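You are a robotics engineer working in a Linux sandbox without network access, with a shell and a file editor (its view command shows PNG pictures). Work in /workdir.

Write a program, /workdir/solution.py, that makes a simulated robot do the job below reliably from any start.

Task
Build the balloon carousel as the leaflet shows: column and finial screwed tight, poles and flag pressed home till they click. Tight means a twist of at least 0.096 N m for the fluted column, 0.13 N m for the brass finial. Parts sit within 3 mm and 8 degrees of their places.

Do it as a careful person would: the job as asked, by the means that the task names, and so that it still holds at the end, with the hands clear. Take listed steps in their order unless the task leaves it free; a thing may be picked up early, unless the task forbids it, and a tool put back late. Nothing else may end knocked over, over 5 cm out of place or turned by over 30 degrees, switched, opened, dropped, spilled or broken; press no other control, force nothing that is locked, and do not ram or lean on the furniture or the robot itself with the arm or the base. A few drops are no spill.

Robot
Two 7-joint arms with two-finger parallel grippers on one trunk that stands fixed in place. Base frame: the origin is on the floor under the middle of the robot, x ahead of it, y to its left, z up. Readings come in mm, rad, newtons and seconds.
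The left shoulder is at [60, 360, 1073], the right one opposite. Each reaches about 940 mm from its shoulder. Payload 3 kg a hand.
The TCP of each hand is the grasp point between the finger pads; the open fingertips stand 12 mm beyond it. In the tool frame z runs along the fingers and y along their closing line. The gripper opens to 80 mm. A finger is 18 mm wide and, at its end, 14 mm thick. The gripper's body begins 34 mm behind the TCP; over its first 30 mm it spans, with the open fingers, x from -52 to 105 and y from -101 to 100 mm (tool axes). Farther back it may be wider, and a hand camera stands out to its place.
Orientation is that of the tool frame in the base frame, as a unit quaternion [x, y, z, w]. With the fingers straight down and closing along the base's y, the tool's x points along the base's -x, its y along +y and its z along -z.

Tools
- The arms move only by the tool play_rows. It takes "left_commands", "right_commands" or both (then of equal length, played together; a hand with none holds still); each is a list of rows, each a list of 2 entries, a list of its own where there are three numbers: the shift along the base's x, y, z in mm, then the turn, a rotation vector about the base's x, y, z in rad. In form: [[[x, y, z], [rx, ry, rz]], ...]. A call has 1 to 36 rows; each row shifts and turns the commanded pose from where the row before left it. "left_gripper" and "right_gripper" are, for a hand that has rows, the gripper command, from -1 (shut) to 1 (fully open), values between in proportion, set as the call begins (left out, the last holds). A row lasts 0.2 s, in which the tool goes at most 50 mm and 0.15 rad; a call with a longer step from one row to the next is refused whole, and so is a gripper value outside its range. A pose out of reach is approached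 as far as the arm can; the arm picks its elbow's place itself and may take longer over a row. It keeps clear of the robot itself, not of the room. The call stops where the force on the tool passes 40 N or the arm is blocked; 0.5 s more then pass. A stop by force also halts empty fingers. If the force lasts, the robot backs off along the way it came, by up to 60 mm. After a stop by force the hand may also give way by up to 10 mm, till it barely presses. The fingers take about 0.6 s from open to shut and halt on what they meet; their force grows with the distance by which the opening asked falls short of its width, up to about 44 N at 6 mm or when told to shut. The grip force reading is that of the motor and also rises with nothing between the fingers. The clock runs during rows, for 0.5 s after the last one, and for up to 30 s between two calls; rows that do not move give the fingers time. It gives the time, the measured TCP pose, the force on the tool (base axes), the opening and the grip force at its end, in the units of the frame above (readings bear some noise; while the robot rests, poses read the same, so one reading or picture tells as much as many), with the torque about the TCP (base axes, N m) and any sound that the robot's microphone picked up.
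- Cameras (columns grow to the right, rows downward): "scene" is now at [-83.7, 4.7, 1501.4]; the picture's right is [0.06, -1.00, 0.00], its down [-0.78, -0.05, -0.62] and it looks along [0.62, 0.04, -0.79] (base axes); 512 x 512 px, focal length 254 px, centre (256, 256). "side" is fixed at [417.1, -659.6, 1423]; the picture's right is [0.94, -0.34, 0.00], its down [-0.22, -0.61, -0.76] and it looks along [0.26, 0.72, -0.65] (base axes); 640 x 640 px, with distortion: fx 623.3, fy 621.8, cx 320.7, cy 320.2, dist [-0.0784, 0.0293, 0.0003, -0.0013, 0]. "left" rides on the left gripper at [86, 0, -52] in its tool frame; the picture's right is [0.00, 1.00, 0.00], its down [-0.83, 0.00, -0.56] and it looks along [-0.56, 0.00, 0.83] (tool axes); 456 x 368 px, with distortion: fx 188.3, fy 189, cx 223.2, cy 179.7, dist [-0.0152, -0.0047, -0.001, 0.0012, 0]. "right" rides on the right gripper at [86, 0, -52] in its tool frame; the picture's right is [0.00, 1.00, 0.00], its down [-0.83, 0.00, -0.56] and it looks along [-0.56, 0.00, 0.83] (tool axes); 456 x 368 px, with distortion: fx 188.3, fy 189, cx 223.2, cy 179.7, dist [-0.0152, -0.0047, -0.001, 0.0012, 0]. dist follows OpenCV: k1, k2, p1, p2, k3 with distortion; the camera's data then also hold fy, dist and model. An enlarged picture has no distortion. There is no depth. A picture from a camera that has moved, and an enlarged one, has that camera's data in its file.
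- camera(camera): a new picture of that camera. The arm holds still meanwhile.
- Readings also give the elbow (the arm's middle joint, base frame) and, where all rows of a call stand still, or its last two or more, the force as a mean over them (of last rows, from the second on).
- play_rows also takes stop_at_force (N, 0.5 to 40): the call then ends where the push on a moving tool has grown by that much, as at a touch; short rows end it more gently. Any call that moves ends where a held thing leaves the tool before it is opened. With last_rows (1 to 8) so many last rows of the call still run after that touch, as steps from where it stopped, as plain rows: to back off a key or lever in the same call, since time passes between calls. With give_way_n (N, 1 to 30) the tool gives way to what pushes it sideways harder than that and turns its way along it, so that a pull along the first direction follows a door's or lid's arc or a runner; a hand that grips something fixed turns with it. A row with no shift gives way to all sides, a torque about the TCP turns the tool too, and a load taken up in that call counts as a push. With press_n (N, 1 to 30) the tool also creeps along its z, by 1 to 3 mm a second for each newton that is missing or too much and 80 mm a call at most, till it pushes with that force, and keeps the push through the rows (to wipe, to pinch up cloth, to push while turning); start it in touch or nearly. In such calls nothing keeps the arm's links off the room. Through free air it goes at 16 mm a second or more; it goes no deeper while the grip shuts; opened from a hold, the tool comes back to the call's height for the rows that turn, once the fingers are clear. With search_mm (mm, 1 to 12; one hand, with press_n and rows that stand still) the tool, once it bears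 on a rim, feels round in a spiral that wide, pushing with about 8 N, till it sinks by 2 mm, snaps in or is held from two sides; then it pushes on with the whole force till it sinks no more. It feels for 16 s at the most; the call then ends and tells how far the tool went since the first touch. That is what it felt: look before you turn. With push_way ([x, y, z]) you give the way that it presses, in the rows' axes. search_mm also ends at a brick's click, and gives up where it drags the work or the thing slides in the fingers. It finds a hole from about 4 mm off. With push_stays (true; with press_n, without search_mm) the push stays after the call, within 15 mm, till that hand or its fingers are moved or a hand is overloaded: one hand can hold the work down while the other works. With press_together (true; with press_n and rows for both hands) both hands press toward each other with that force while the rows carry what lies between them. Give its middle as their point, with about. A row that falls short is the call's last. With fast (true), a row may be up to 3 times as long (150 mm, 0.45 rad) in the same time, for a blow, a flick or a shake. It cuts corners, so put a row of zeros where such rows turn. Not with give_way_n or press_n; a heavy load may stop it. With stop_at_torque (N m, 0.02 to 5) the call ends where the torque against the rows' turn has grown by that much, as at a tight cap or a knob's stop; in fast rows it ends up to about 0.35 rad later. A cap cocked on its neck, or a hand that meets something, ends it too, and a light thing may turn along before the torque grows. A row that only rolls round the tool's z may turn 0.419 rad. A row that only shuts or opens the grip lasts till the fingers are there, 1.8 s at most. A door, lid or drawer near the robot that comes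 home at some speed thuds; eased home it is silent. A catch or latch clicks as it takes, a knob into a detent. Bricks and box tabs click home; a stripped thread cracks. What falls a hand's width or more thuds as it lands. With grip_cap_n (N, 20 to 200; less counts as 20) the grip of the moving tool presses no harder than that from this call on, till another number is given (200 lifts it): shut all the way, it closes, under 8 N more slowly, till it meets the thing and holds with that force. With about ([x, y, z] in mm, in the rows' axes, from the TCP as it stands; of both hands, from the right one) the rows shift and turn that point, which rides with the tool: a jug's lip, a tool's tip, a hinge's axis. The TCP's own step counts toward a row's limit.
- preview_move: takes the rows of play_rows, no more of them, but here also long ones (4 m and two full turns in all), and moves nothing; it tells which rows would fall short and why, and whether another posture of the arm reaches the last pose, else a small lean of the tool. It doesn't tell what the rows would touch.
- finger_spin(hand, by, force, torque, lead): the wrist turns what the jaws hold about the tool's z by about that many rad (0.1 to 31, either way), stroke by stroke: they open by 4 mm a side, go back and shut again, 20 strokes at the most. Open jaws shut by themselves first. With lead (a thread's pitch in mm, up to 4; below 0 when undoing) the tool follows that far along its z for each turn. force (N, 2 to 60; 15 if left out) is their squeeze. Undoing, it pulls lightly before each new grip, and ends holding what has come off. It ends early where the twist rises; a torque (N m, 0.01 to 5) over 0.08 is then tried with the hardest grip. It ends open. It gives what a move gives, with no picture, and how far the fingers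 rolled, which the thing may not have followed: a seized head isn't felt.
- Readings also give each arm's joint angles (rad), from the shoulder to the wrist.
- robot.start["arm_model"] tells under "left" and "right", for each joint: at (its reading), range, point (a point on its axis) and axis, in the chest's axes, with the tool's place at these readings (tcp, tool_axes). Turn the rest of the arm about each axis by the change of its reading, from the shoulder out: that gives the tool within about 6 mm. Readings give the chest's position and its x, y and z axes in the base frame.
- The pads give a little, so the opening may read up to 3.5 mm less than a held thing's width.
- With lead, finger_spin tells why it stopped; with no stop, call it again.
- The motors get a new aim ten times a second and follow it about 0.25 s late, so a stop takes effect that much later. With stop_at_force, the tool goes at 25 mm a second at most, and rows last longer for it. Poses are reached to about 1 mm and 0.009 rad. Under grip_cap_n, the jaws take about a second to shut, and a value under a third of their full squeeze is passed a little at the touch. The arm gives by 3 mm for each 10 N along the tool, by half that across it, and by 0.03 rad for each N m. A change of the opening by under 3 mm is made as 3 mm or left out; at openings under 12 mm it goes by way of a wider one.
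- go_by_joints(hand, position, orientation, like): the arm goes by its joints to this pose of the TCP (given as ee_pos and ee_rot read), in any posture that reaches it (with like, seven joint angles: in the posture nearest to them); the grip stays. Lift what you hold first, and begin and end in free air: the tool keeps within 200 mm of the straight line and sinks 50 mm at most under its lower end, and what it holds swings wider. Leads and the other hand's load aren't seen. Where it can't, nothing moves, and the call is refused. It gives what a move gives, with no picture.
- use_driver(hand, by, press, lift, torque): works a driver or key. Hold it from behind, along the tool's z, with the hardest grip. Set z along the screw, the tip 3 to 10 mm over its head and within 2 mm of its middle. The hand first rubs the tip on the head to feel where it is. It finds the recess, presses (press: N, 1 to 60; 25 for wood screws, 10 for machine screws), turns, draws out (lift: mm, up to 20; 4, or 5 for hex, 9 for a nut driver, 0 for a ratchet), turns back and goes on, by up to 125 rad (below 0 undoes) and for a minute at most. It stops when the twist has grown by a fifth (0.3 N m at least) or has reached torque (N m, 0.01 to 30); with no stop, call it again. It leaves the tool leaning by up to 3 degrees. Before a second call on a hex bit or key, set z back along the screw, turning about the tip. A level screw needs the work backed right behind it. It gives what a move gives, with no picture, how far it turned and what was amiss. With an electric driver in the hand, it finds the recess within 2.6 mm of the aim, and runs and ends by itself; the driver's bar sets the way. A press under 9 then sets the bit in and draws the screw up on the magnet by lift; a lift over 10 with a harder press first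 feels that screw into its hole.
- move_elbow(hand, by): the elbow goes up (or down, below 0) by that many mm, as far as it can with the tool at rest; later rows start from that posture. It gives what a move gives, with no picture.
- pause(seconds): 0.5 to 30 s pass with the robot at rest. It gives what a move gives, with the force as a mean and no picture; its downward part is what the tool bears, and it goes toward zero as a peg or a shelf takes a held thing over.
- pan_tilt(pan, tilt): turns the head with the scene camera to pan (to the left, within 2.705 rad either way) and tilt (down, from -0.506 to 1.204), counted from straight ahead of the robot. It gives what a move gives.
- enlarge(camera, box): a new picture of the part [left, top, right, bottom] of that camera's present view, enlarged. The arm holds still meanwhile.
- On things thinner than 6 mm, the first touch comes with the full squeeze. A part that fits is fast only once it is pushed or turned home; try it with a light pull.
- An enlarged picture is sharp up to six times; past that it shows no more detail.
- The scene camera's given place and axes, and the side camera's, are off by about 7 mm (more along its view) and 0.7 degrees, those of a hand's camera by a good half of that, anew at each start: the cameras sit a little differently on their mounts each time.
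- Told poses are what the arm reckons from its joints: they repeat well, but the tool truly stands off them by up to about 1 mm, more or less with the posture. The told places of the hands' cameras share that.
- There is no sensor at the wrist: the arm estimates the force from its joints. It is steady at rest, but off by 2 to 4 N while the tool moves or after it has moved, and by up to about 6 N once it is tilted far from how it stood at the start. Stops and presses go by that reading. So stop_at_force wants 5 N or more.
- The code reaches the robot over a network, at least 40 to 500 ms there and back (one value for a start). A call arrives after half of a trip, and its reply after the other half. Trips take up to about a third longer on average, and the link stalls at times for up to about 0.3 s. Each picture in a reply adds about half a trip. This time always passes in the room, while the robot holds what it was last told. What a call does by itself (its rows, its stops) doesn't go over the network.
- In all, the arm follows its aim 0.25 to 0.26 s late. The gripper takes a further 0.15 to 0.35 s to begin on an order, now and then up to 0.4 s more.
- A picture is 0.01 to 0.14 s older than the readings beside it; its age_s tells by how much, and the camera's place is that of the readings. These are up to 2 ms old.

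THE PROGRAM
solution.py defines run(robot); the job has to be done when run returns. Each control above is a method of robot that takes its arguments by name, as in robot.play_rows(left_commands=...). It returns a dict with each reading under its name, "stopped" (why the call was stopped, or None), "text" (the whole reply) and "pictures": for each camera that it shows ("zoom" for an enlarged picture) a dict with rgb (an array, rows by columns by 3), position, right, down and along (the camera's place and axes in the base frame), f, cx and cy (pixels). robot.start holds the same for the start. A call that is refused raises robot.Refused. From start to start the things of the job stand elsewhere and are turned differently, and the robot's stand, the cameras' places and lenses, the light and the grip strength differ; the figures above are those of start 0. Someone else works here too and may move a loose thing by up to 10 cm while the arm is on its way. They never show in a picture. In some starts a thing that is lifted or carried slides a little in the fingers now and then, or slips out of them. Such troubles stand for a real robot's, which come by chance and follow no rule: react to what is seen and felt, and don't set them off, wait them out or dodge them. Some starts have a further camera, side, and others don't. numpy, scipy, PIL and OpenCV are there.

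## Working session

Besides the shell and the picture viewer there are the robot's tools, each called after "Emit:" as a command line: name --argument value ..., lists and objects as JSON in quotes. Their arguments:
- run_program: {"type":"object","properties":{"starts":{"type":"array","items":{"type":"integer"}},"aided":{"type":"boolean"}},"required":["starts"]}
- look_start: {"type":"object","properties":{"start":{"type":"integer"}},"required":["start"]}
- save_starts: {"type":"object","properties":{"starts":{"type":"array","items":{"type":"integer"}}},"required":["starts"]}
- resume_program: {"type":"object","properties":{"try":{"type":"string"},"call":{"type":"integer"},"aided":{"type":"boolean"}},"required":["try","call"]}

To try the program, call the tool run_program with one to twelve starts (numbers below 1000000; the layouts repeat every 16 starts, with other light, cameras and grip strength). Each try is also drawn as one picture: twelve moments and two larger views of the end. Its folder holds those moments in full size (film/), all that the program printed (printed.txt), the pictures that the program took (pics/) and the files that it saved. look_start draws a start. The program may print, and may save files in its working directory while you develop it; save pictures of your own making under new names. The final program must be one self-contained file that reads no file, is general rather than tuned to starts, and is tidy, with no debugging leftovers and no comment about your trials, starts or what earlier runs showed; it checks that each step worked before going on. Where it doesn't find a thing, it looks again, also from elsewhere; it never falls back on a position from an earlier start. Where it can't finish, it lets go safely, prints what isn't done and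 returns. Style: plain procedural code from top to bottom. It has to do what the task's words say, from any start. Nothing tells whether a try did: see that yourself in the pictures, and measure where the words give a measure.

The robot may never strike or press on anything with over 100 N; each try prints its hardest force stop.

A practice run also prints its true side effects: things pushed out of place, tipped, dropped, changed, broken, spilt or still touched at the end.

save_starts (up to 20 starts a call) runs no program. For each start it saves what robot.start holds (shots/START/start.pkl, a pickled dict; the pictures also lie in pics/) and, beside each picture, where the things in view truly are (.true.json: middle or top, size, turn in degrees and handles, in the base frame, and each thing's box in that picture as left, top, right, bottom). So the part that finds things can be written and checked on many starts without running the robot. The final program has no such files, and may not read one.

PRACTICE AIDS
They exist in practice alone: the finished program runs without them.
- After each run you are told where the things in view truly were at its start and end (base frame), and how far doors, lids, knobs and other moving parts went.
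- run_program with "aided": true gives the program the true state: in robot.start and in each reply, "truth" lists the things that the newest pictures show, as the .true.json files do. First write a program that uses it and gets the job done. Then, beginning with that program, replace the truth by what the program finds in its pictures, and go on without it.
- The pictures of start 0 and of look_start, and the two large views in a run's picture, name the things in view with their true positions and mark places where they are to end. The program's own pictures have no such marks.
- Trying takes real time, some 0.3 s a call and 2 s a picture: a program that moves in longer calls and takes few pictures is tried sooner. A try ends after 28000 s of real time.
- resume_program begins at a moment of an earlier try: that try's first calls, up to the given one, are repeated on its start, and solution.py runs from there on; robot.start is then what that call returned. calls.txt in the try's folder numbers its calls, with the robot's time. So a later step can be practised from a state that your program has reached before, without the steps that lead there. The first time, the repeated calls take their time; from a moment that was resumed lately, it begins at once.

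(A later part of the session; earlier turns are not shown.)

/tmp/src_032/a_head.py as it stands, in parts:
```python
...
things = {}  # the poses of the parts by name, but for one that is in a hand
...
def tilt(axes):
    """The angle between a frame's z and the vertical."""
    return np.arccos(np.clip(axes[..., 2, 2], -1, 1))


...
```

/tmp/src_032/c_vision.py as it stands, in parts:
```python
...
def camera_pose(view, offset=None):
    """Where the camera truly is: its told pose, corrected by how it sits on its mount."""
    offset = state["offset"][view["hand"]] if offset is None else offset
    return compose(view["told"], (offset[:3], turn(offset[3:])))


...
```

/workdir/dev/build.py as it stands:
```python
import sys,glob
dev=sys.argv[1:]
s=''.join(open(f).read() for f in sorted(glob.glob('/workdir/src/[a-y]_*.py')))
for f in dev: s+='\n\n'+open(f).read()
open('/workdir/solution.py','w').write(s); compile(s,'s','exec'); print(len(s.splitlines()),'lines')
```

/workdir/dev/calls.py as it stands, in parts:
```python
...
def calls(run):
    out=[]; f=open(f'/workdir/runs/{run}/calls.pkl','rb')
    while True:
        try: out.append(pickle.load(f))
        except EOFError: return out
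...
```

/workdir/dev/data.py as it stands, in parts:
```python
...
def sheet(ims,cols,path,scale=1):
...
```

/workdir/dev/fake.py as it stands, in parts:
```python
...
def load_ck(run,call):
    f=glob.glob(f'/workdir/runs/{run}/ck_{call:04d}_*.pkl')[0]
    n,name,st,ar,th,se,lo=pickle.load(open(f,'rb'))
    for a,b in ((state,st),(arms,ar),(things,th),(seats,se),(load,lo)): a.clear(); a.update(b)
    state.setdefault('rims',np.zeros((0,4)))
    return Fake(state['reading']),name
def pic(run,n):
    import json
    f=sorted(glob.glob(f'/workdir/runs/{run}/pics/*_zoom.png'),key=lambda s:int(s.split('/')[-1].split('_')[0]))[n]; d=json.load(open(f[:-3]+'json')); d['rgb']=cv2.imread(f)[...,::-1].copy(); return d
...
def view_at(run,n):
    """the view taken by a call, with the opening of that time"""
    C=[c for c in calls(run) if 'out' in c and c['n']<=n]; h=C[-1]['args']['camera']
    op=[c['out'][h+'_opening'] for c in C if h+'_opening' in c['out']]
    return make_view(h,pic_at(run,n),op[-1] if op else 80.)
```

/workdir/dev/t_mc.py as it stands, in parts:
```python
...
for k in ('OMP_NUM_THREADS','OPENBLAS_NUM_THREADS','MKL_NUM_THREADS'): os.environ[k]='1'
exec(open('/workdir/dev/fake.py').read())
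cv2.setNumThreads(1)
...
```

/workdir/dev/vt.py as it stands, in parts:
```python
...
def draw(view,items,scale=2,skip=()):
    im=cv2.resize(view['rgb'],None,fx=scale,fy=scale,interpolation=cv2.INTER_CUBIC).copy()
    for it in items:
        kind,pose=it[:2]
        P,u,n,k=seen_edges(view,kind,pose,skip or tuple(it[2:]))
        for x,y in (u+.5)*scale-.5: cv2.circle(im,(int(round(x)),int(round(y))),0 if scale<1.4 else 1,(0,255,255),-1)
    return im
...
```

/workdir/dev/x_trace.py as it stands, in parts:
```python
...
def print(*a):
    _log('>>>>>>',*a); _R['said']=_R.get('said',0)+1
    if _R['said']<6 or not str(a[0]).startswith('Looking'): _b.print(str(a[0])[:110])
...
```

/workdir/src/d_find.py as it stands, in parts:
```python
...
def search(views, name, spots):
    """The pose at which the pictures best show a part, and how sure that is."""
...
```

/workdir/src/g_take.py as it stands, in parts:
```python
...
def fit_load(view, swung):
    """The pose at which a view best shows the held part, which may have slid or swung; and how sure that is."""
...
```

```bash
cd /workdir; ls runs/044_start86/pics | sort -n | head -4; cat > /tmp/h4.py <<'E'
exec(open('/workdir/dev/fake.py').read())
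import json
run='044_start86'
E_=[c['n'] for c in calls(run) if c['name']=='enlarge' and 'out' in c]
def pic_at(run,call): return pic(run,E_.index(call))
def sh(p): return f"{p[0].round(1)} z{p[1][:,2].round(2)} t{np.degrees(tilt(p[1])):.1f}"
load_ck(run,637); ims=[]; name='flag'
for n in (645,680):
    v=view_at(run,n); p,s=fit_load(v,True); print(sh(p),s,camera_pose(v)[0],camera_pose(v)[1][:,2]); ims.append(draw(v,[('flag',p,name)],1))
    v=view_at(run,n+1); ims.append(draw(v,[('canopy',things['canopy'],'canopy')],1))
    v=view_at(run,n+2); ims.append(draw(v,[('finial',things['finial'],'finial')],1))
sheet(ims,3,'/tmp/v.png')
E
python3 dev/build.py; python3 /tmp/h4.py
```

```text
364_zoom.json
364_zoom.png
371_zoom.json
371_zoom.png
2238 lines
[653.   35.6 960.6] z[-0.  0.  1.] t0.2 0.02 [747.31  92.41 948.72] [-0.84 -0.51 -0.19]
[655.1  36.6 959.9] z[-0.05 -0.01  1.  ] t2.8 0.02 [749.75  93.61 952.83] [-0.83 -0.51 -0.23]
```

View /tmp/v.png

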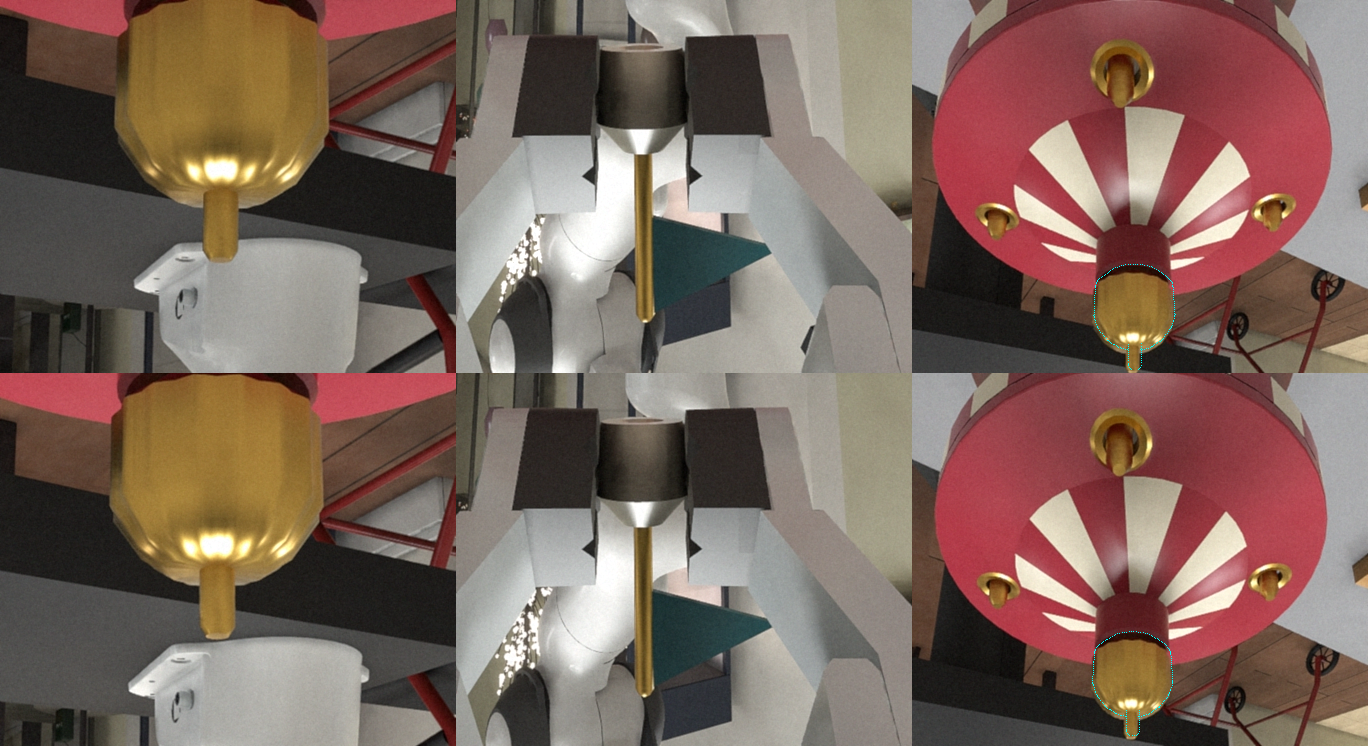

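```bash
cd /workdir; cat > /tmp/tt3.py <<'E'
import glob,re,os,sys
part=sys.argv[1]
for f in sorted(glob.glob('/workdir/runs/0*/trace.txt')):
    run=f.split('/')[-2]
    if int(run[:3])<20: continue
    L=[re.sub(r' +',' ',l.strip()) for l in open(f)]
    for i,l in enumerate(L):
        if f'put_on {part}' in l:
            j=i
            while j>0 and not (f'pick_up {part}' in L[j]): j-=1
            if j==0: continue
            seg=L[j:i]
            lows=[s.split('-> ')[1].split()[0] for s in seg if ' lower ' in s]
            loads=[re.search(r'None (<.*?>)',s).group(1) for s in seg if 'look_at_load -> None' in s]
            m=re.search(r'True (\w+) w ([\d.]+) slant (\S+) (<.*?>)',L[j])
            if m and (len(sys.argv)<3 or m.group(3)!='0'): print(run,m.group(1)[0],m.group(2),m.group(3),m.group(4),'|',loads[-1] if loads else '',lows,l.split('->')[1])
E
python3 /tmp/tt3.py flag
```

```text
027_start60 l 12.2 -66 <[ 5.2 -0. 13.3] h84 t113.9> | <[ 3.3 0.1 13.5] h84 t113.5> ['3.02']  None
027_start61 l 12.2 -55 <[ 2.5 0.1 13.7] h82 t125.3> | <[ 2.6 -0. 14.6] h81 t125.9> ['1.45']  None
027_start62 l 12.1 -45 <[ 1.9 -0.1 15.9] h98 t135.5> | <[ 3.1 -0. 14.8] h98 t135.6> ['1.02']  None
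027_start63 l 12.1 -55 <[ 3.9 -0. 13.7] h81 t124.8> | <[ 3. 0.1 14. ] h81 t125.4> ['1.04']  None
027_start65 l 12.4 77 <[-8.2 -0. 11.8] h-94 t103.3> | <[-10.9 0. 12.2] h-92 t102.1> ['0.41']  None
027_start66 l 12.6 -55 <[ 2.7 0. 14.5] h82 t124.7> | <[ 0.2 -0.1 13.1] h82 t125.2> ['6.87', '7.07', '7.22', '7.07', '7.35', '5.72', '7.19']  !
027_start66 l 12.6 -55 <[ 2.7 0. 14.5] h82 t124.7> | <[ 0.5 -0.1 12.9] h82 t125.7> ['6.87', '7.07', '7.22', '7.07', '7.35', '5.72', '7.19', '7.63', '7.31', '7.22', '7.34', '7.24', '5.44']  None
027_start67 l 12.2 79 <[-10.6 -0. 10.8] h-123 t100.7> | <[-12. 0.3 11.7] h-122 t100.8> ['-0.52']  None
028_start68 r 12.2 -54 <[ 2.1 0. 14.3] h85 t125.7> | <[ 2. 0. 13.9] h81 t125.8> ['3.23']  None
028_start69 r 12.2 -55 <[ 2.9 0. 14.1] h84 t125.5> | <[ 1.4 0. 14.3] h84 t125.0> ['2.63']  None
028_start70 l 12.5 68 <[-7.3 0. 12.9] h-85 t112.3> | <[-7.2 -0. 12. ] h-84 t113.0> ['1.72']  None
028_start71 l 12.2 -57 <[ 5.4 0. 13.8] h97 t123.4> | <[ 3.4 -0.1 14.5] h90 t123.7> ['0.77']  None
028_start72 l 12.3 79 <[-9.9 -0.1 11.7] h-87 t100.5> | <[-9.8 -0.3 11.6] h-87 t100.9> ['-0.54']  None
028_start73 r 12.5 -46 <[ 0.6 -0. 15.8] h98 t134.2> | <[-3. -0.2 17.9] h103 t142.8> ['8.85', '8.28', '8.42', '1.65']  None
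028_start74 l 12.5 -56 <[ 5.5 -0.1 14.7] h98 t123.7> | <[ 3.9 -0. 15.8] h99 t124.1> ['0.94']  None
028_start80 r 12.1 -46 <[ 0.8 -0. 15.5] h99 t134.3> | <[-0.1 0.2 15.6] h97 t134.5> ['1.26']  None
028_start83 l 12.2 78 <[-10.3 -0. 10.8] h-87 t102.2> | <[-11. -0.3 11.4] h-87 t102.0> ['0.56']  None
032_start76 l 12.2 -65 <[ 5.4 0. 12.9] h86 t114.6> | <[ 4.1 0.3 14.8] h85 t113.7> ['1.29']  None
032_start77 l 12.1 -55 <[ 3.1 0. 13.4] h82 t124.8> | <[ 2.2 -0.2 14.8] h86 t124.8> ['1.60']  None
032_start78 l 12.5 -47 <[ 2.5 0. 14. ] h98 t133.4> | <[-0.3 0.3 14.4] h98 t136.9> ['6.83', '6.62', '6.92', '0.83']  None
032_start79 l 12.2 -55 <[ 2.6 -0. 13.7] h84 t125.3> | <[ 0.8 -0.4 14.5] h81 t125.6> ['2.61']  None
032_start81 l 12.0 76 <[-8.2 0. 12.3] h-95 t104.0> | <[-9.6 0.8 13.2] h-96 t107.5> ['0.05']  None
032_start82 l 12.2 -54 <[ 2.3 0. 13.9] h85 t125.8> | <[ 1.8 0.3 14. ] h84 t125.5> ['1.80']  None
032_start84 l 12.5 -54 <[ 2.6 0. 13.9] h85 t125.9> | <[ 1.7 0.8 14.4] h72 t130.8> ['2.34']  None
032_start85 r 12.6 -46 <[ 1.4 -0. 16. ] h99 t134.1> | <[ 1. -0.2 16.5] h97 t134.8> ['1.58']  None
032_start87 l 12.0 -57 <[ 4.4 -0.1 13.7] h97 t123.3> | <[ 3.9 0.1 15.1] h98 t124.3> ['0.59']  None
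032_start88 l 12.2 -56 <[ 5.3 0. 14.6] h98 t123.9> | <[ 4.5 -0.1 16.1] h93 t125.5> ['0.27']  None
032_start91 l 12.5 -78 <[ 9.6 0. 11. ] h93 t101.7> | <[ 7.7 0.1 12.2] h92 t102.5> ['7.35', '8.68', '1.93']  None
044_start86 l 12.4 -45 <[ 1.4 0.1 15.4] h100 t134.6> | <[-1.7 -0.4 16.8] h98 t139.3> ['7.31', '7.55', '7.31', '6.34', '7.53', '7.37', '0.15']  None
```

```bash
cd /workdir; ls; wc -l src/*.py; cat src/a_head.py src/b_parts.py
```

```text
dev
pics
runs
shots
solution.py
src
start0
   102 src/a_head.py
   133 src/b_parts.py
   311 src/c_vision.py
   345 src/d_find.py
   328 src/e_arms.py
   177 src/f_look.py
   374 src/g_take.py
   274 src/h_build.py
   194 src/i_finish.py
  2238 total
"""Build the balloon carousel with two arms.

Lengths are in mm and angles in rad. A pose is a pair (place, axes), the axes
being the columns of a rotation matrix. A part's own frame has its origin at
its foot and its z along its axis.
"""
import re

import cv2
import numpy as np
from scipy import ndimage
from scipy.optimize import least_squares
from scipy.spatial import cKDTree
from scipy.spatial.distance import cdist
from scipy.spatial.transform import Rotation
from scipy.stats import siegelslopes

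HANDS = ("left", "right")
UP = np.array([0.0, 0.0, 1.0])
LEVEL = np.eye(3)
FINGERS_DOWN = np.diag([-1.0, 1.0, -1.0])
CAMERA_AT = np.array([86.3, 0.0, -52.0])
CAMERA_LEAN = 0.5972
CAMERA_AXES = Rotation.from_euler("zy", [np.pi / 2, -CAMERA_LEAN]).as_matrix()

state = {}  # the latest readings, and all that is known about the cameras and the room
arms = {}  # the joints of each arm
things = {}  # the poses of the parts by name, but for one that is in a hand
seats = {}  # the poses of the parts that are on the carousel, in the base's frame
load = {}  # the part that is in a hand: its name, the hand, its pose in the tool frame and how it was taken


class Setback(Exception):
    """A step did not go as it should have."""


# ---------------------------------------------------------------- geometry

def turn(vector):
    """Rotation matrices of rotation vectors."""
    vector = np.asarray(vector, float)
    return Rotation.from_rotvec(vector.reshape(-1, 3)).as_matrix().reshape(vector.shape[:-1] + (3, 3))


def turn_vector(axes):
    """Rotation vectors of rotation matrices."""
    return Rotation.from_matrix(axes.reshape(-1, 3, 3)).as_rotvec().reshape(axes.shape[:-2] + (3,))


def about(axis, angle):
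    """Rotation matrices about x, y or z (0, 1, 2)."""
    return turn(np.multiply.outer(angle, LEVEL[axis]))


def unit(vector):
    return vector / np.maximum(np.linalg.norm(vector, axis=-1, keepdims=True), 1e-9)


def place_points(pose, points):
    """Points given in a pose's frame, in the outer frame; the pose may be many poses."""
    return points @ np.swapaxes(pose[1], -1, -2) + pose[0][..., None, :]


def compose(outer, inner):
    return outer[0] + (outer[1] @ inner[0][..., None])[..., 0], outer[1] @ inner[1]


def invert(pose):
    back = np.swapaxes(pose[1], -1, -2)
    return -(back @ pose[0][..., None])[..., 0], back


def raised(pose, height):
    return pose[0] + height * UP, pose[1]


def heading(axes):
    """The direction of a frame's x, seen from above."""
    return np.arctan2(axes[..., 1, 0], axes[..., 0, 0])


def tilt(axes):
    """The angle between a frame's z and the vertical."""
    return np.arccos(np.clip(axes[..., 2, 2], -1, 1))


def wrap(angle, period=2 * np.pi):
    return (angle + period / 2) % period - period / 2


def ring(radius, height, count, centre=(0, 0)):
    angle = (np.arange(count) + 0.5) * 2 * np.pi / count
    return np.stack([centre[0] + radius * np.cos(angle), centre[1] + radius * np.sin(angle),
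                     np.full(count, float(height))], 1)


def on_axis(low, high, count):
    return np.outer(np.linspace(low, high, count), UP)


def grid(*ranges):
    return np.stack(np.meshgrid(*ranges, indexing="ij"), -1).reshape(-1, len(ranges)).astype(float)


# ---------------------------------------------------------------- the parts

BASE_TOP = 42.0
SOCKETS = np.array([[46.0, 0, 0], [0, 46.0, 0], [-46.0, 0, 0], [0, -46.0, 0]])
PENNANT = np.array([[1.2, 0, 23.0], [20.0, 0, 29.0], [1.2, 0, 35.0]])
BULB = np.concatenate([ring(9, 27, 6), ring(11, 35, 8), ring(7, 42, 6), ring(5, 34, 5)])

# profile: the outline as (radius, height, whether that corner shows as a line)
# circles: lines on flat faces as (x, y, height, radius, the way the face looks)
# marks:   (colour, points that show it, the share of them that should)
# key:     the middle and the radius of the patch that shows the first mark's colour
SHAPES = {
    "base": dict(
        profile=[(0, 0, 0), (55, 0, 0), (55, 3.5, 0), (67.8, 3.5, 0), (67.8, 8, 0), (62, 8, 0), (62, 30, 0),
                 (66.4, 30, 0), (66.5, 42, 1), (4, 42, 0), (4, 52.8, 0), (2.8, 54, 0), (0, 54, 0)],
        circles=[(x, y, 42.4, r, 1) for x, y, _ in SOCKETS for r in (7.5, 3.2)],
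        marks=[("mahogany", np.concatenate([ring(26, 42, 12), ring(59, 42, 16)]), 0.6),
               ("brass", np.concatenate([ring(5.4, 42.4, 4, at) for at in SOCKETS]), 0.5)],
        key=((0, 0, 42), 55)),
    "column": dict(
        profile=[(0, 0, 0), (11.7, 0, 0), (11.8, 3.3, 0), (12.3, 3.3, 1), (12.3, 5.6, 1), (11.8, 5.6, 0),
                 (11.8, 96.4, 0), (12.3, 96.4, 1), (12.3, 98.6, 1), (11.8, 98.6, 0), (11.7, 101.2, 0), (2.7, 101.2, 1),
                 (2.7, 138, 0), (2, 139, 0), (0, 139, 0)],
        circles=[],
        marks=[("brass", on_axis(108, 136, 8), 0.7), ("cream", on_axis(12, 75, 10), 0.7)],
        key=((0, 0, 120), 4)),
    "pole": dict(
        profile=[(0, 0, 0), (1.8, 0, 0), (2.9, 1.7, 0), (2.9, 11, 0), (6.1, 11, 0), (6.3, 28, 0), (5.3, 29.3, 0),
                 (2.9, 29.3, 0), (2.9, 119, 0), (1.3, 122, 0), (0, 122, 0)],
        circles=[],
        marks=[("brass", np.concatenate([ring(4, 16, 4), ring(4, 26, 4)]), 0.7), ("brass", on_axis(36, 75, 8), 0.7),
               ("brass", on_axis(80, 119, 8), 0.7)],
        key=((0, 0, 21), 6)),
    "balloon": dict(
        profile=[(0, 0, 0), (6.1, 0, 0), (7.7, 8, 1), (5.5, 8, 0), (5.6, 12.9, 1), (13.5, 26.8, 0), (15.2, 33.5, 0),
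                 (14.6, 40.6, 0), (11.4, 46.5, 0), (3.4, 50, 0), (0, 50, 0)],
        circles=[(0, 0, 50, 3.4, 1), (0, 0, 0, 4.2, -1)],
        marks=[("own", BULB, 0.25), ("cream", BULB, 0.25), ("tinted", ring(4, 4, 6), 0.5)],
        key=((0, 0, 35), 12)),
    "canopy": dict(
        profile=[(0, 0, 0), (59.8, 0, 0), (59.7, 11.8, 1), (38, 12, 1), (11.7, 25, 1), (11.9, 37, 1), (11, 38, 0),
                 (0, 38, 0)],
        circles=[(x, y, 12.1, r, 1) for x, y, _ in SOCKETS for r in (7, 3.75)] + [(0, 0, 38, 3.55, 1)],
        marks=[("red", ring(56, 12, 24), 0.7), ("cream", ring(30, 16, 23), 0.25),
               ("brass", np.concatenate([ring(5.5, 12, 4, at) for at in SOCKETS]), 0.4)],
        key=((0, 0, 12), 55)),
    "finial": dict(
        profile=[(0, 0, 0), (9.2, 0, 0), (12.1, 3, 0), (12.4, 12.5, 0), (11.4, 15.5, 0), (8.8, 19, 0), (6.2, 21, 0),
                 (2, 21, 0), (2, 27.7, 0), (1.4, 29, 0), (0, 29, 0)],
        circles=[(0, 0, 0, 3.6, -1)],
        marks=[("brass", np.concatenate([ring(9, 5, 6), ring(9, 13, 6), on_axis(8, 26, 4)]), 0.75)],
        key=((0, 0, 10), 10)),
    "flag": dict(
        profile=[(0, 0, 0), (6.4, 0, 1), (6.95, 10, 1), (2.8, 14.4, 0), (1.2, 14.6, 0), (1.1, 36, 0), (0, 36, 0)],
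        circles=[(0, 0, 0, 3.3, -1)],
        marks=[("teal", np.array([[3, 0, 25], [3, 0, 33], [6, 0, 29], [10, 0, 29], [15, 0, 29.0]]), 0.4),
               ("cream", np.concatenate([ring(5, 2, 5), ring(5, 9, 5)]), 0.5), ("tinted", on_axis(17, 33, 6), 0.3)],
        key=((7.5, 0, 29), 4)),
}
# what shows how a round part is turned about its axis: a colour, points that have it, and the way that they face
TELLTALES = dict(
    canopy=("brass", np.concatenate([ring(5.4, 12, 8, at) for at in SOCKETS]), 2),
    flag=("teal", np.array([(x, 0, 29 + z * (20 - x) / 4) for x in range(3, 19, 2) for z in (-1, 0, 1)]), 1))
LYING = dict(column=1.57, pole=1.6, balloon=1.35, finial=1.57, flag=1.68)  # a part's tilt when it has fallen over
COLOURS = ("red", "blue", "yellow", "green")
POLES = tuple(f"pole {number}" for number in (1, 2, 3, 4))
BALLOONS = tuple(f"balloon {colour}" for colour in COLOURS)
SEARCH_ORDER = ("canopy", *BALLOONS, "column", *POLES, "finial", "flag")


def kind_of(name):
    return name.split()[0]


def length_of(kind):
    return SHAPES[kind]["profile"][-1][1]


def radius_of(kind):
    return max(corner[0] for corner in SHAPES[kind]["profile"])


def key_of(kind):
    return np.array(SHAPES[kind]["key"][0], float)


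def marks_of(name):
    return [(colour.replace("own", name.split()[-1]), *rest) for colour, *rest in SHAPES[kind_of(name)]["marks"]]


def radius_at(kind, level):
    """A part's radius at levels along its axis; below zero beyond its ends."""
    radius, height, _ = np.array(SHAPES[kind]["profile"][1:-1], float).T
    return np.interp(level, height + 1e-6 * np.arange(len(height)), radius, left=-9, right=-9)


def lowest(kind, pose):
    """The height of a part's lowest point."""
    radius, height, _ = np.array(SHAPES[kind]["profile"], float).T
    lean = tilt(pose[1])[..., None]
    return pose[0][..., 2] + (height * np.cos(lean) - radius * np.sin(lean)).min(-1)


def make_balls(kind):
    """A part as balls (x, y, z, radius) in its own frame."""
    if kind in ("base", "canopy"):
        levels = {"base": [(64, 4), (61, 20), (61, 38), (52, 38), (42, 38), (30, 38), (16, 38), (0.1, 50)],
                  "canopy": [(56, 4), (56, 8), (47, 8), (37, 9), (27, 13), (17, 18), (8, 27), (8, 34)]}[kind]
        centres = np.concatenate([ring(r, z, max(1, int(2 * np.pi * r / 7))) for r, z in levels])
        return np.column_stack([centres, np.full(len(centres), 4.0)])
    chain = {"column": [(z, 12) for z in range(12, 91, 6)] + [(z, 3) for z in range(103, 137, 3)],
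             "pole": [(z, 3) for z in range(3, 120, 4)] + [(z, 6.5) for z in (17, 21, 25)],
             "balloon": [(7, 7), (15, 7), (24, 10.5), (34.5, 15.5)],
             "finial": [(10, 11), (27, 2)],
             "flag": [(7, 7)] + [(z, 1.5) for z in range(16, 36, 3)]}[kind]
    balls = [(0, 0, z, r) for z, r in chain]
    if kind in ("column", "finial"):
        for height in {"column": (3, 99), "finial": (5, 11)}[kind]:
            balls += [(*centre, 3) for centre in ring(9.2, height, 10)]
    if kind == "flag":
        balls += [(*centre, 2) for centre in ring(4.4, 2, 8)]
        balls += [(x, 0, z, 1.5) for x, z in ((5, 26), (5, 32), (9, 27), (9, 31), (13, 29), (18, 29))]
    return np.array(balls, float)


BALLS = {kind: make_balls(kind) for kind in SHAPES}


def balls_at(kind, pose):
    centres = place_points(pose, BALLS[kind][:, :3])
    return np.concatenate([centres, np.broadcast_to(BALLS[kind][:, 3:], centres.shape[:-1] + (1,))], -1)
```

```bash
cd /workdir; cat src/f_look.py
```

```text
# ---------------------------------------------------------------- looking

# the hand, its place, and how far to the left (in pixels) its pictures are aimed
VIEWPOINTS = (("right", (580, -300, 1080), 0), ("right", (620, -110, 1080), -20),
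              ("left", (600, 170, 1080), 55), ("left", (620, 20, 1080), 25))
ZOOM_HEIGHT = 373 / 456


def enlarge(robot, hand, centre, half):
    """An enlarged view from a hand's camera, of a box given by its middle and half its width."""
    frame = np.array(state["lens"][hand]["rgb"].shape[1::-1])
    half = np.minimum(np.array([half, half * ZOOM_HEIGHT]), frame / 2)
    centre = np.clip(centre, half, frame - half)
    reply = listen(robot.enlarge(camera=hand, box=[int(edge) for edge in (*(centre - half), *(centre + half))]))
    return make_view(hand, reply["pictures"]["zoom"], opening_of(hand))


def snap(robot, hand, points, margin):
    """An enlarged view that shows some points with a margin round them."""
    lens = state["lens"][hand]
    wide = dict(hand=hand, told=compose(tool_pose(hand), (CAMERA_AT, CAMERA_AXES)), f=lens["f"],
                centre=np.array([lens["cx"], lens["cy"]]))
    pixels, depth = project(wide, points)
    margin = margin * lens["f"] / depth[:, None]
    low, high = (pixels - margin).min(0), (pixels + margin).max(0)
    return enlarge(robot, hand, (low + high) / 2, max(34, *((high - low) / [2.2, 2.2 * ZOOM_HEIGHT])))


def snap_part(robot, hand, name, pose, margin):
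    balls = balls_at(kind_of(name), pose)
    return snap(robot, hand, balls[:, :3], balls[:, 3:] + margin)


def aim_camera(robot, hand, point, distance, bearing, lean, name=None):
    """Point a hand's camera at a place or a part, from about the given tool heading and lean of the view."""
    off = grid(np.arange(-5, 6) * 0.25, [-0.4, -0.2, 0, 0.2, 0.4], [0, 35, 80])
    axes = about(2, bearing + off[:, 0]) @ about(1, CAMERA_LEAN - lean - off[:, 1]) @ FINGERS_DOWN
    eyes = point - (axes @ CAMERA_AXES[:, 2]) * (distance + off[:, 2:])
    costs = np.abs(off) @ [2, 2, 0.015] + 4 * hidden(eyes, point, {name})
    return reach_one(robot, hand, (eyes - axes @ CAMERA_AT, axes), costs)


def survey(robot, attempt):
    """Pictures of the whole table from four places, which differ from one attempt to the next."""
    views = []
    for hand, place, aside in VIEWPOINTS:
        if not holds(hand):
            take_turn(robot, hand)
            grip(robot, hand, 80)
            steps = (np.arange(3) + attempt) % 3
            places = place + np.outer(steps, [20, -35 * np.sign(place[1]), 0])
            if reach_one(robot, hand, (places, np.tile(FINGERS_DOWN, (3, 1, 1))), np.arange(3)):
                middle = state["lens"][hand]["cx"] + aside
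                views += [enlarge(robot, hand, (middle + off, row), 70) for row in (110, 205) for off in (-66, 66)]
    return views


def scan(robot, place, bearing):
    """Pictures of the table round a place, from close by."""
    hand = "left" if place[1] > 0 else "right"
    take_turn(robot, hand)
    if not aim_camera(robot, hand, place, 320, bearing, 0.4):
        return []
    middle = np.array([state["lens"][hand]["cx"], state["lens"][hand]["cy"]])
    return [enlarge(robot, hand, middle + tile, 62) for tile in grid([-58, 58], [-52, 40])]


def circle_base(robot):
    """Pictures of the base from several sides, by both hands."""
    views = []
    for hand, side in (("left", 1), ("right", -1)):
        take_turn(robot, hand)
        for bearing, lean in ((0.9, 0.6), (-0.3, 0.85), (-1.4, 0.5), (-2.6, 0.45), (-3.3, 0.1)):
            if aim_camera(robot, hand, things["base"][0] + 40 * UP, 240, side * bearing, lean, "base"):
                views.append(snap_part(robot, hand, "base", things["base"], 16))
    return views


def find_base(views):
    """Find the base anew; of headings that look alike it is given the one nearest to the last."""
    last = things.get("base")
    pose, sure = settle_pose(views, "base", last) if last else (None, 0.0)
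    if sure < 0.45:
        for name in seats:
            del things[name]
        heights = np.arange(640, 860, 15) if not state["table"] else [state["table"] + BASE_TOP]
        pose, sure = search(views, "base", grid(np.arange(500, 950, 8), np.arange(-400, 450, 8), heights))
    if last:
        set_base(last)
    if sure < 0.25:
        raise Setback("the base is not to be seen")
    set_base(fit_carousel(views_of(views, pose[0]), pose[0], np.pi)[0] if last else pose)


def settle_in(robot, attempt):
    """Learn the room and the hands' cameras, and find the base. Returns pictures of the whole table."""
    views = survey(robot, attempt)
    state["white"] = {hand: balance_white([view for view in views if view["hand"] == hand]) for hand in HANDS}
    things.clear()
    state["table"] = 0.0
    find_base(views)
    state["table"] = things["base"][0][2]
    map_room(views)
    state["heights"] = np.full(state["heights"].shape, 160.0)
    around = circle_base(robot)
    bases = {hand: calibrate(around + views, hand) for hand in HANDS}
    state["levels"] = {hand: base[0][2] for hand, base in bases.items()}
    set_base(((bases["left"][0] + bases["right"][0]) / 2, bases["left"][1]))
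    state["table"] = things["base"][0][2]
    map_room(views)
    return views


def shows_in_place(views, name):
    """Whether the pictures bear out that a part is where it is thought to be."""
    mark_sight(views, name)
    pose, sure = fit(views_of(views, things[name][0]), kind_of(name), things[name], [name], [1, 1, 1, 0.01, 0.01, 0.1])
    return sure * min(1.0, float(colour_score(views, name, pose))) > 0.3


def order_poles():
    """The poles are alike, so those that still stand go on first and leave room round one that has fallen."""
    poles = sorted((things.pop(name) for name in POLES if name in things and name not in seats),
                   key=lambda pose: tilt(pose[1]) > 0.2)
    things.update(zip([name for name in POLES if name not in seats], poles))


def take_stock(robot, attempt):
    """Find the base and the loose parts afresh; those that don't show well are sought from closer by."""
    if state["levels"]:
        views = survey(robot, attempt)
        find_base(views)
    else:
        views = settle_in(robot, attempt)
    if load:
        return
    doubted = state.pop("doubted", None)
    if doubted and not shows_in_place(views, doubted):
        del seats[doubted]
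    loose = [name for name in SEARCH_ORDER if name not in seats]
    for name in loose:
        things.pop(name, None)
    places = grid([620, 820], np.linspace(-380, state["wall"] - 120, 4))
    if "lost_at" in state:
        lost_at = state.pop("lost_at")[:2]
        places = [lost_at, lost_at, *places[np.argsort(np.linalg.norm(places - lost_at, axis=1))]]
    places, hinted = list(places), set()
    for count in range(12):
        map_table(views)
        for name in [name for name in loose if name not in things]:
            pose, sure = search(views, name, spots_for(name))
            if sure > max(0.46 - 0.015 * count, 0.35):
                things[name] = pose
            elif sure > 0.28 and name not in hinted:
                hinted.add(name)
                places.insert(0, pose[0][:2])
        if all(name in things for name in loose) or not places:
            break
        views += scan(robot, np.r_[places.pop(0), state["table"]], (attempt + count) % 3 * 1.3 - 1.3)
    map_table(views)
    order_poles()


def begin(robot):
    """Forget all, and take the room to be tight until it has been seen."""
    for record in (state, things, seats, load):
        record.clear()
    note(robot.start)
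    read_arms(robot.start)
    blank = np.zeros((len(MAP_X), len(MAP_Y)))
    balls = arm_balls("left", joints_of("left")[None])[0]
    state.update(offset={hand: np.zeros(6) for hand in HANDS}, lens=robot.start["pictures"], table=0.0, levels={},
                 boards=blank, around_boards=blank, heights=blank, back=np.full(len(MAP_Y), MAP_X[-1]),
                 sheet=np.zeros((0, 4)), rims=np.zeros((0, 4)), wall=(balls[:, 1] + balls[:, 3]).max() + 10,
                 dice=np.random.default_rng(0), doubt=0.0, clicked=False, step=None)
```

```bash
cd /workdir; cat src/h_build.py
```

```text
# ---------------------------------------------------------------- putting the parts on

# a part's seat over the base's foot; and over that seat, the height at which it meets its place and one that it
# only gets under when it has gone in
FITS = dict(column=(42, 12, 8), pole=(31, 11, 7), balloon=(60, 93, 85), canopy=(134, 47, 3), finial=(172, 9, 7.8),
            flag=(193, 8, 6))
QUARTERS = dict(red=0, yellow=1, green=2, blue=3)  # counter-clockwise, seen from above
PENNANT_QUARTERS = 1.5
LOW_PARTS = (*BALLOONS, "canopy", "finial", "flag")
NUDGES = ((0, 0), (0, 0), (1.7, 0), (-1.7, 0), (0, 1.5), (0, -1.5), (3.2, 0), (-3.2, 0))  # along and across the view


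def out_of_reach(names, place, finished):
    """Which of some parts the hands would not get at if the base, or the finished carousel, stood at a place."""
    known, axes, blocked = dict(things), things["base"][1], []
    for name in ("column", *POLES):
        things.pop(name, None)
    things["base"] = (place, axes)
    for kind in ("column", "pole", "balloon", "canopy") if finished else ():
        for number, seat in enumerate(SOCKETS if kind in ("pole", "balloon") else np.zeros((1, 3))):
            things[f"{kind} to come {number}"] = (place + axes @ seat + FITS[kind][0] * UP, axes)
    for name in names:
        if name in things and np.linalg.norm(things[name][0] - place) < 400:
            ways = grasps(name, (0,))
            if not any(np.isfinite(rank_descents(hand, ways["tool"], ways["hover"], ways["opening"], [other(hand)])[1])
                       .sum() > 1 for hand in HANDS):
                blocked.append(name)
    things.clear()
    things.update(known)
    return blocked


def hindrance(place):
    """What it costs that the carousel, at a place, would be in the way of taking the other parts."""
    blocked = out_of_reach(LOW_PARTS, place, True)
    return 1.5 * len(blocked) + 10 * len(out_of_reach(blocked, place, False))


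def bring_base_near(robot):
    """Slide the base by its stud to where both hands reach it and have room, unless it stands there."""
    place, axes = things["base"]
    spots, gap, costs = free_spots(place, 200, 115, ["base"])
    shoulders = np.array([arms[hand]["point"][0, :2] for hand in HANDS])
    way = np.linalg.norm((spots - place)[:, :2], axis=1)
    costs += np.maximum(cdist(spots[:, :2], shoulders).max(1) - 745, 0) / 10 + way / 100 + 1.5 * (way > 5)
    costs += np.maximum(np.abs(spots[:, 1]) - 90, 0) / 25
    side = round(len(spots) ** 0.5)
    steps = (side // 2 + np.multiply.outer(np.linspace(0, 1, 20), (spots - place)[:, :2] / 10)).transpose(2, 0, 1)
    narrowest = ndimage.map_coordinates(gap.reshape(side, side), steps, order=1, mode="nearest").min(0)
    costs[(way > 5) & ((narrowest < min(76, gap[way.argmin()] - 2)) | (gap < 76))] = np.inf
    best = min(far_apart(spots, costs, 8, 35), key=lambda pick: costs[pick] + hindrance(spots[pick]))
    goals = dict(poses=(spots[best][None], axes[None]), hover=38, costs=0)
    if way[best] > 5 and pick_up(robot, "base", goals):
        hand, way = load["hand"], (spots[best] - things["base"][0]) * [1, 1, 0]
        shift(robot, hand, 2.5 * UP)
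        shift(robot, hand, way, step=6, stop_at_force=22)
        shift(robot, hand, -2.5 * UP)
        set_base((np.r_[load_pose()[0][:2], state["table"]], things["base"][1]))
        release(robot)
        if not look_at_base(robot, hand):
            raise Setback("the base did not come along")


def quarter_of(name):
    """Which of the base's four sockets a fitted pole or balloon is at."""
    return round(np.arctan2(seats[name][0][1], seats[name][0][0]) / (np.pi / 2)) % 4


def pennant_heading():
    return heading(things["base"][1]) + (quarter_of("balloon red") + PENNANT_QUARTERS) * np.pi / 2


def seat_goals(name):
    """The poses at which a part may be let go on the carousel."""
    kind = kind_of(name)
    seat, entry, _ = FITS[kind]
    places = [np.zeros(3)]
    if kind == "pole":
        places = np.delete(SOCKETS, [quarter_of(pole) for pole in POLES if pole in seats], 0)
    elif kind == "balloon":
        places = SOCKETS
        if "balloon red" in seats:
            places = [SOCKETS[(quarter_of("balloon red") + QUARTERS[name.split()[1]]) % 4]]
    heights = {"balloon": [28, 42, 58, 75], "flag": [2]}.get(kind, [0])
    which, yaw, height = grid(range(len(places)), YAWS[::6] if kind == "canopy" else YAWS, heights).T
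    places = np.array(places)[which.astype(int)] + seat * UP
    poses = compose(things["base"], (places + np.outer(height, UP), about(2, yaw)))
    costs = height / 25
    if kind == "pole":
        costs += (poses[0][:, 0].max() - poses[0][:, 0]) / 50  # the far sockets are the harder ones to come back to
    elif kind == "flag":
        costs += 0.3 * np.abs(wrap(heading(poses[1]) - pennant_heading()))
    return dict(poses=poses, hover=entry + (40 if kind == "flag" else 16) - height, costs=costs, seats=places,
                heights=height, entries=place_points(things["base"], places + entry * UP))


def look_at_base(robot, hand):
    """Measure the base, or the canopy on it, from where a hand is; tells whether it shows."""
    name, seat = top_piece()
    pose = compose((np.r_[things["base"][0][:2], state["table"]], things["base"][1]), seat)
    view, found = snap(robot, hand, pose[0] + key_of(name) + ring(60, 0, 8), 14), []
    for reach in (5, 16):
        place = compose(slide([view], name, pose, [name], LEVEL[:2], reach)[0], invert(seat))[0]
        found.append(fit_carousel([view], place, 0.6))
        if surety(found[-1]) > 0.5:
            break
    base, sure = max(found, key=surety)
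    if sure > 0.33:
        set_base(base)
    return sure > 0.33


def look_at_tip(robot, hand, name):
    """Measure the top end of a fitted part; where it doesn't show well, it is taken to stand straight on its seat."""
    kind = kind_of(name)
    tip = UP * length_of(kind)
    view = snap(robot, hand, place_points(things[name], np.array([tip, tip - 20 * UP])), 14)
    pose = slide([view], kind, things[name], [name], LEVEL[:2], 2)[0]
    pose, sure = fit([view], kind, pose, [name], [1.5, 1.5, 0.4, 0.003, 0.003, 0.01], reaches=(1.5, 1, 0.6, 0.4))
    thought, seen = (place_points(at, tip[None])[0] for at in (things[name], pose))
    return seen if sure > 0.55 and np.linalg.norm((seen - thought)[:2]) < 1.6 else thought


def look_at_seat(robot, seat):
    """Measure where the held part has to go."""
    hand, name = load["hand"], load["name"]
    things[name] = load_pose()
    try:
        if not look_at_base(robot, hand):
            raise Setback("the base is not where it was")
        place = place_points(things["base"], seat[None])[0]
        post = {"finial": "column", "flag": "finial"}.get(name)
        if kind_of(name) == "balloon":
            post = min(POLES, key=lambda pole: np.linalg.norm(seats[pole][0] - seat))
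        if post:
            place[:2] = look_at_tip(robot, hand, post)[:2]
        return place
    finally:
        del things[name]


def height_of(name):
    """How far over its seat a fitted part is."""
    return seats[name][0][2] - FITS[kind_of(name)][0]


def set_seat(name, height, axes=None):
    """Note how far over its seat a fitted part is, and how it is turned."""
    axes = seats[name][1] if axes is None else things["base"][1].T @ about(2, heading(axes))
    seats[name] = (np.r_[seats[name][0][:2], FITS[kind_of(name)][0] + max(height, 0)], axes)
    set_base(things["base"])


def gauge(robot, hand, name):
    """Measure a fitted part from where a hand is; tells whether it is seen to be in its place."""
    kind = kind_of(name)
    eye = compose(tool_pose(hand), (CAMERA_AT, CAMERA_AXES))[0]
    if unit(eye - things[name][0] - length_of(kind) * UP)[2] > 0.95 or not look_at_base(robot, hand):
        return False
    view = snap_part(robot, hand, name, things[name], 12)
    pose = slide([view], kind, things[name], [name], np.array([UP, 0.2 * view["tool"][1][:, 1]]), 7)[0]
    pose, sure = fit([view], kind, pose, [name], [0.4, 0.4, 4, 0.02, 0.02, 0.3 if kind == "flag" else 0.01], pivot=0)
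    height = pose[0][2] - things["base"][0][2] - FITS[kind][0]
    if sure > 0.33 and -2.5 < height < (2.5 if kind in ("balloon", "canopy") else FITS[kind][2]):
        set_seat(name, height, pose[1])
        return True
    return False


def inspect(robot, hand, name, from_here=True):
    """See that a part is in its place, from where the hand is or else from other sides."""
    middle = things[name][0] + length_of(kind_of(name)) / 2 * UP
    inward = things["base"][0] - things[name][0] - 10 * toward_shoulder(hand, middle)
    bearing = np.arctan2(inward[1], inward[0])
    if from_here and gauge(robot, hand, name):
        return
    for swing in (0, -1.1, 1.1):
        if aim_camera(robot, hand, middle, 210, bearing + swing, 0.85, name) and gauge(robot, hand, name):
            return
    state.update(lost_at=middle, doubted=name)
    raise Setback(f"the {name} is not seen in its place")


def press(robot, hand):
    """Push down on what the jaws hold, harder and harder, till it clicks."""
    way = unit(0.18 * toward_shoulder(hand, tool_pose(hand)[0]) - UP)  # an arm under load creeps outward
    for force in (12, 17, 22, 28):
        if not state["clicked"]:
            play(robot, hand, [STILL] * 9, press_n=force, push_way=way.tolist())


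def hold_over(robot, place, height):
    """Hold the part upright at a height over a place, with the canopy's eyelets over the poles."""
    axes = load_pose()[1]
    axes = turn(np.cross(axes[:, 2], UP)) @ axes
    if load["name"] == "canopy":
        axes = about(2, wrap(heading(things["base"][1]) - heading(axes), np.pi / 2)) @ axes
    steer(robot, load["hand"], compose((place + height * UP, axes), invert(load["pose"])), load["pose"][0])


def put_on(robot, name):
    """Bring the held part to the carousel and lower it into its place; if it meets the rim, try a little aside."""
    hand, kind = load["hand"], kind_of(name)
    _, entry, inside = FITS[kind]
    take_turn(robot, hand)
    goals = seat_goals(name)
    choice = carry(robot, goals)
    if choice is None:
        raise Setback(f"there is no way to bring the {name} to its place")
    seat, stop, hover = goals["seats"][choice], goals["heights"][choice], goals["hover"][choice]
    state["clicked"], inside = False, min(inside, stop + 10)
    across = tool_pose(hand)[1][:, 1] * [1, 1, 0]
    for nudge in np.array(NUDGES) @ [np.cross(UP, across), across]:
        for _ in range(3):
            look_at_load(robot)
            place, pose = look_at_seat(robot, seat), load_pose()
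            if np.linalg.norm((pose[0] - place)[:2]) < 2.5 and tilt(pose[1]) < 0.04:
                break
            hold_over(robot, place, stop + hover)
        hold_over(robot, place + nudge, entry + 4)
        lower(robot, hand, load_pose()[0][2] - place[2] - stop + 1.5 * (stop < 10), 6)
        check_load()
        if kind in ("column", "pole") and load_pose()[0][2] - place[2] < inside:
            look_at_load(robot)  # it may have been pushed up between the pads
        if load_pose()[0][2] - place[2] < inside:
            if kind == "pole":
                press(robot, hand)
            seats[name] = (seat, LEVEL)
            set_seat(name, 0 if kind == "balloon" else load_pose()[0][2] - place[2], load_pose()[1])
            load["hover"] = max(25, length_of(kind) - load["height"] + 26, entry - stop + 5)
            if kind == "flag":
                load["opening"] = 2 * PENNANT[1, 0] + 10
            return release(robot)
        lift(robot, hand, place[2] + stop + hover - load_pose()[0][2])
    raise Setback(f"the {name} does not go in")


def shift_aside(robot, name):
    """Lay a loose part where it is handier; tells whether there is a way to."""
    skews = np.arange(-3, 5) * 0.4 if kind_of(name) == "balloon" else np.arange(-2, 3) * 0.4
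    if not pick_up(robot, name, spare_goals(name, things[name]), skews):
        return False
    lift(robot, load["hand"], load["hover"])
    lay_down(robot, spare_goals(name, load["origin"]))
    return True


def clear_the_way(robot):
    """Bring out the parts that the hands would not get at behind the finished carousel."""
    for name in out_of_reach(LOW_PARTS, things["base"][0], True):
        shift_aside(robot, name)


def make_room(robot, name):
    """Lay aside the nearest of the loose parts that hem one in; tells whether there is one to lay aside."""
    centres = {near: balls_at(kind_of(near), pose)[:, :2] for near, pose in things.items() if near not in seats}
    gaps = {near: cdist(centres[near], centres[name]).min() for near in LOW_PARTS if near in centres and near != name}
    return any(shift_aside(robot, near) for near in sorted(gaps, key=gaps.get) if gaps[near] < 85)


def fetch(robot, name):
    """Take a part so that it can go on the carousel; one that lies badly for that is first laid better."""
    if name not in things:
        raise Setback(f"the {name} is not to be seen")
    for attempt in range(4):
        if attempt or tilt(things[name][1]) > 0.2:
            look_closely(robot, name)
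        if pick_up(robot, name, seat_goals(name)):
            return lift(robot, load["hand"], load["hover"])
        if not (shift_aside(robot, name) or make_room(robot, name) or push_out(robot, name)):
            break
    raise Setback(f"there is no way to take the {name}")
```

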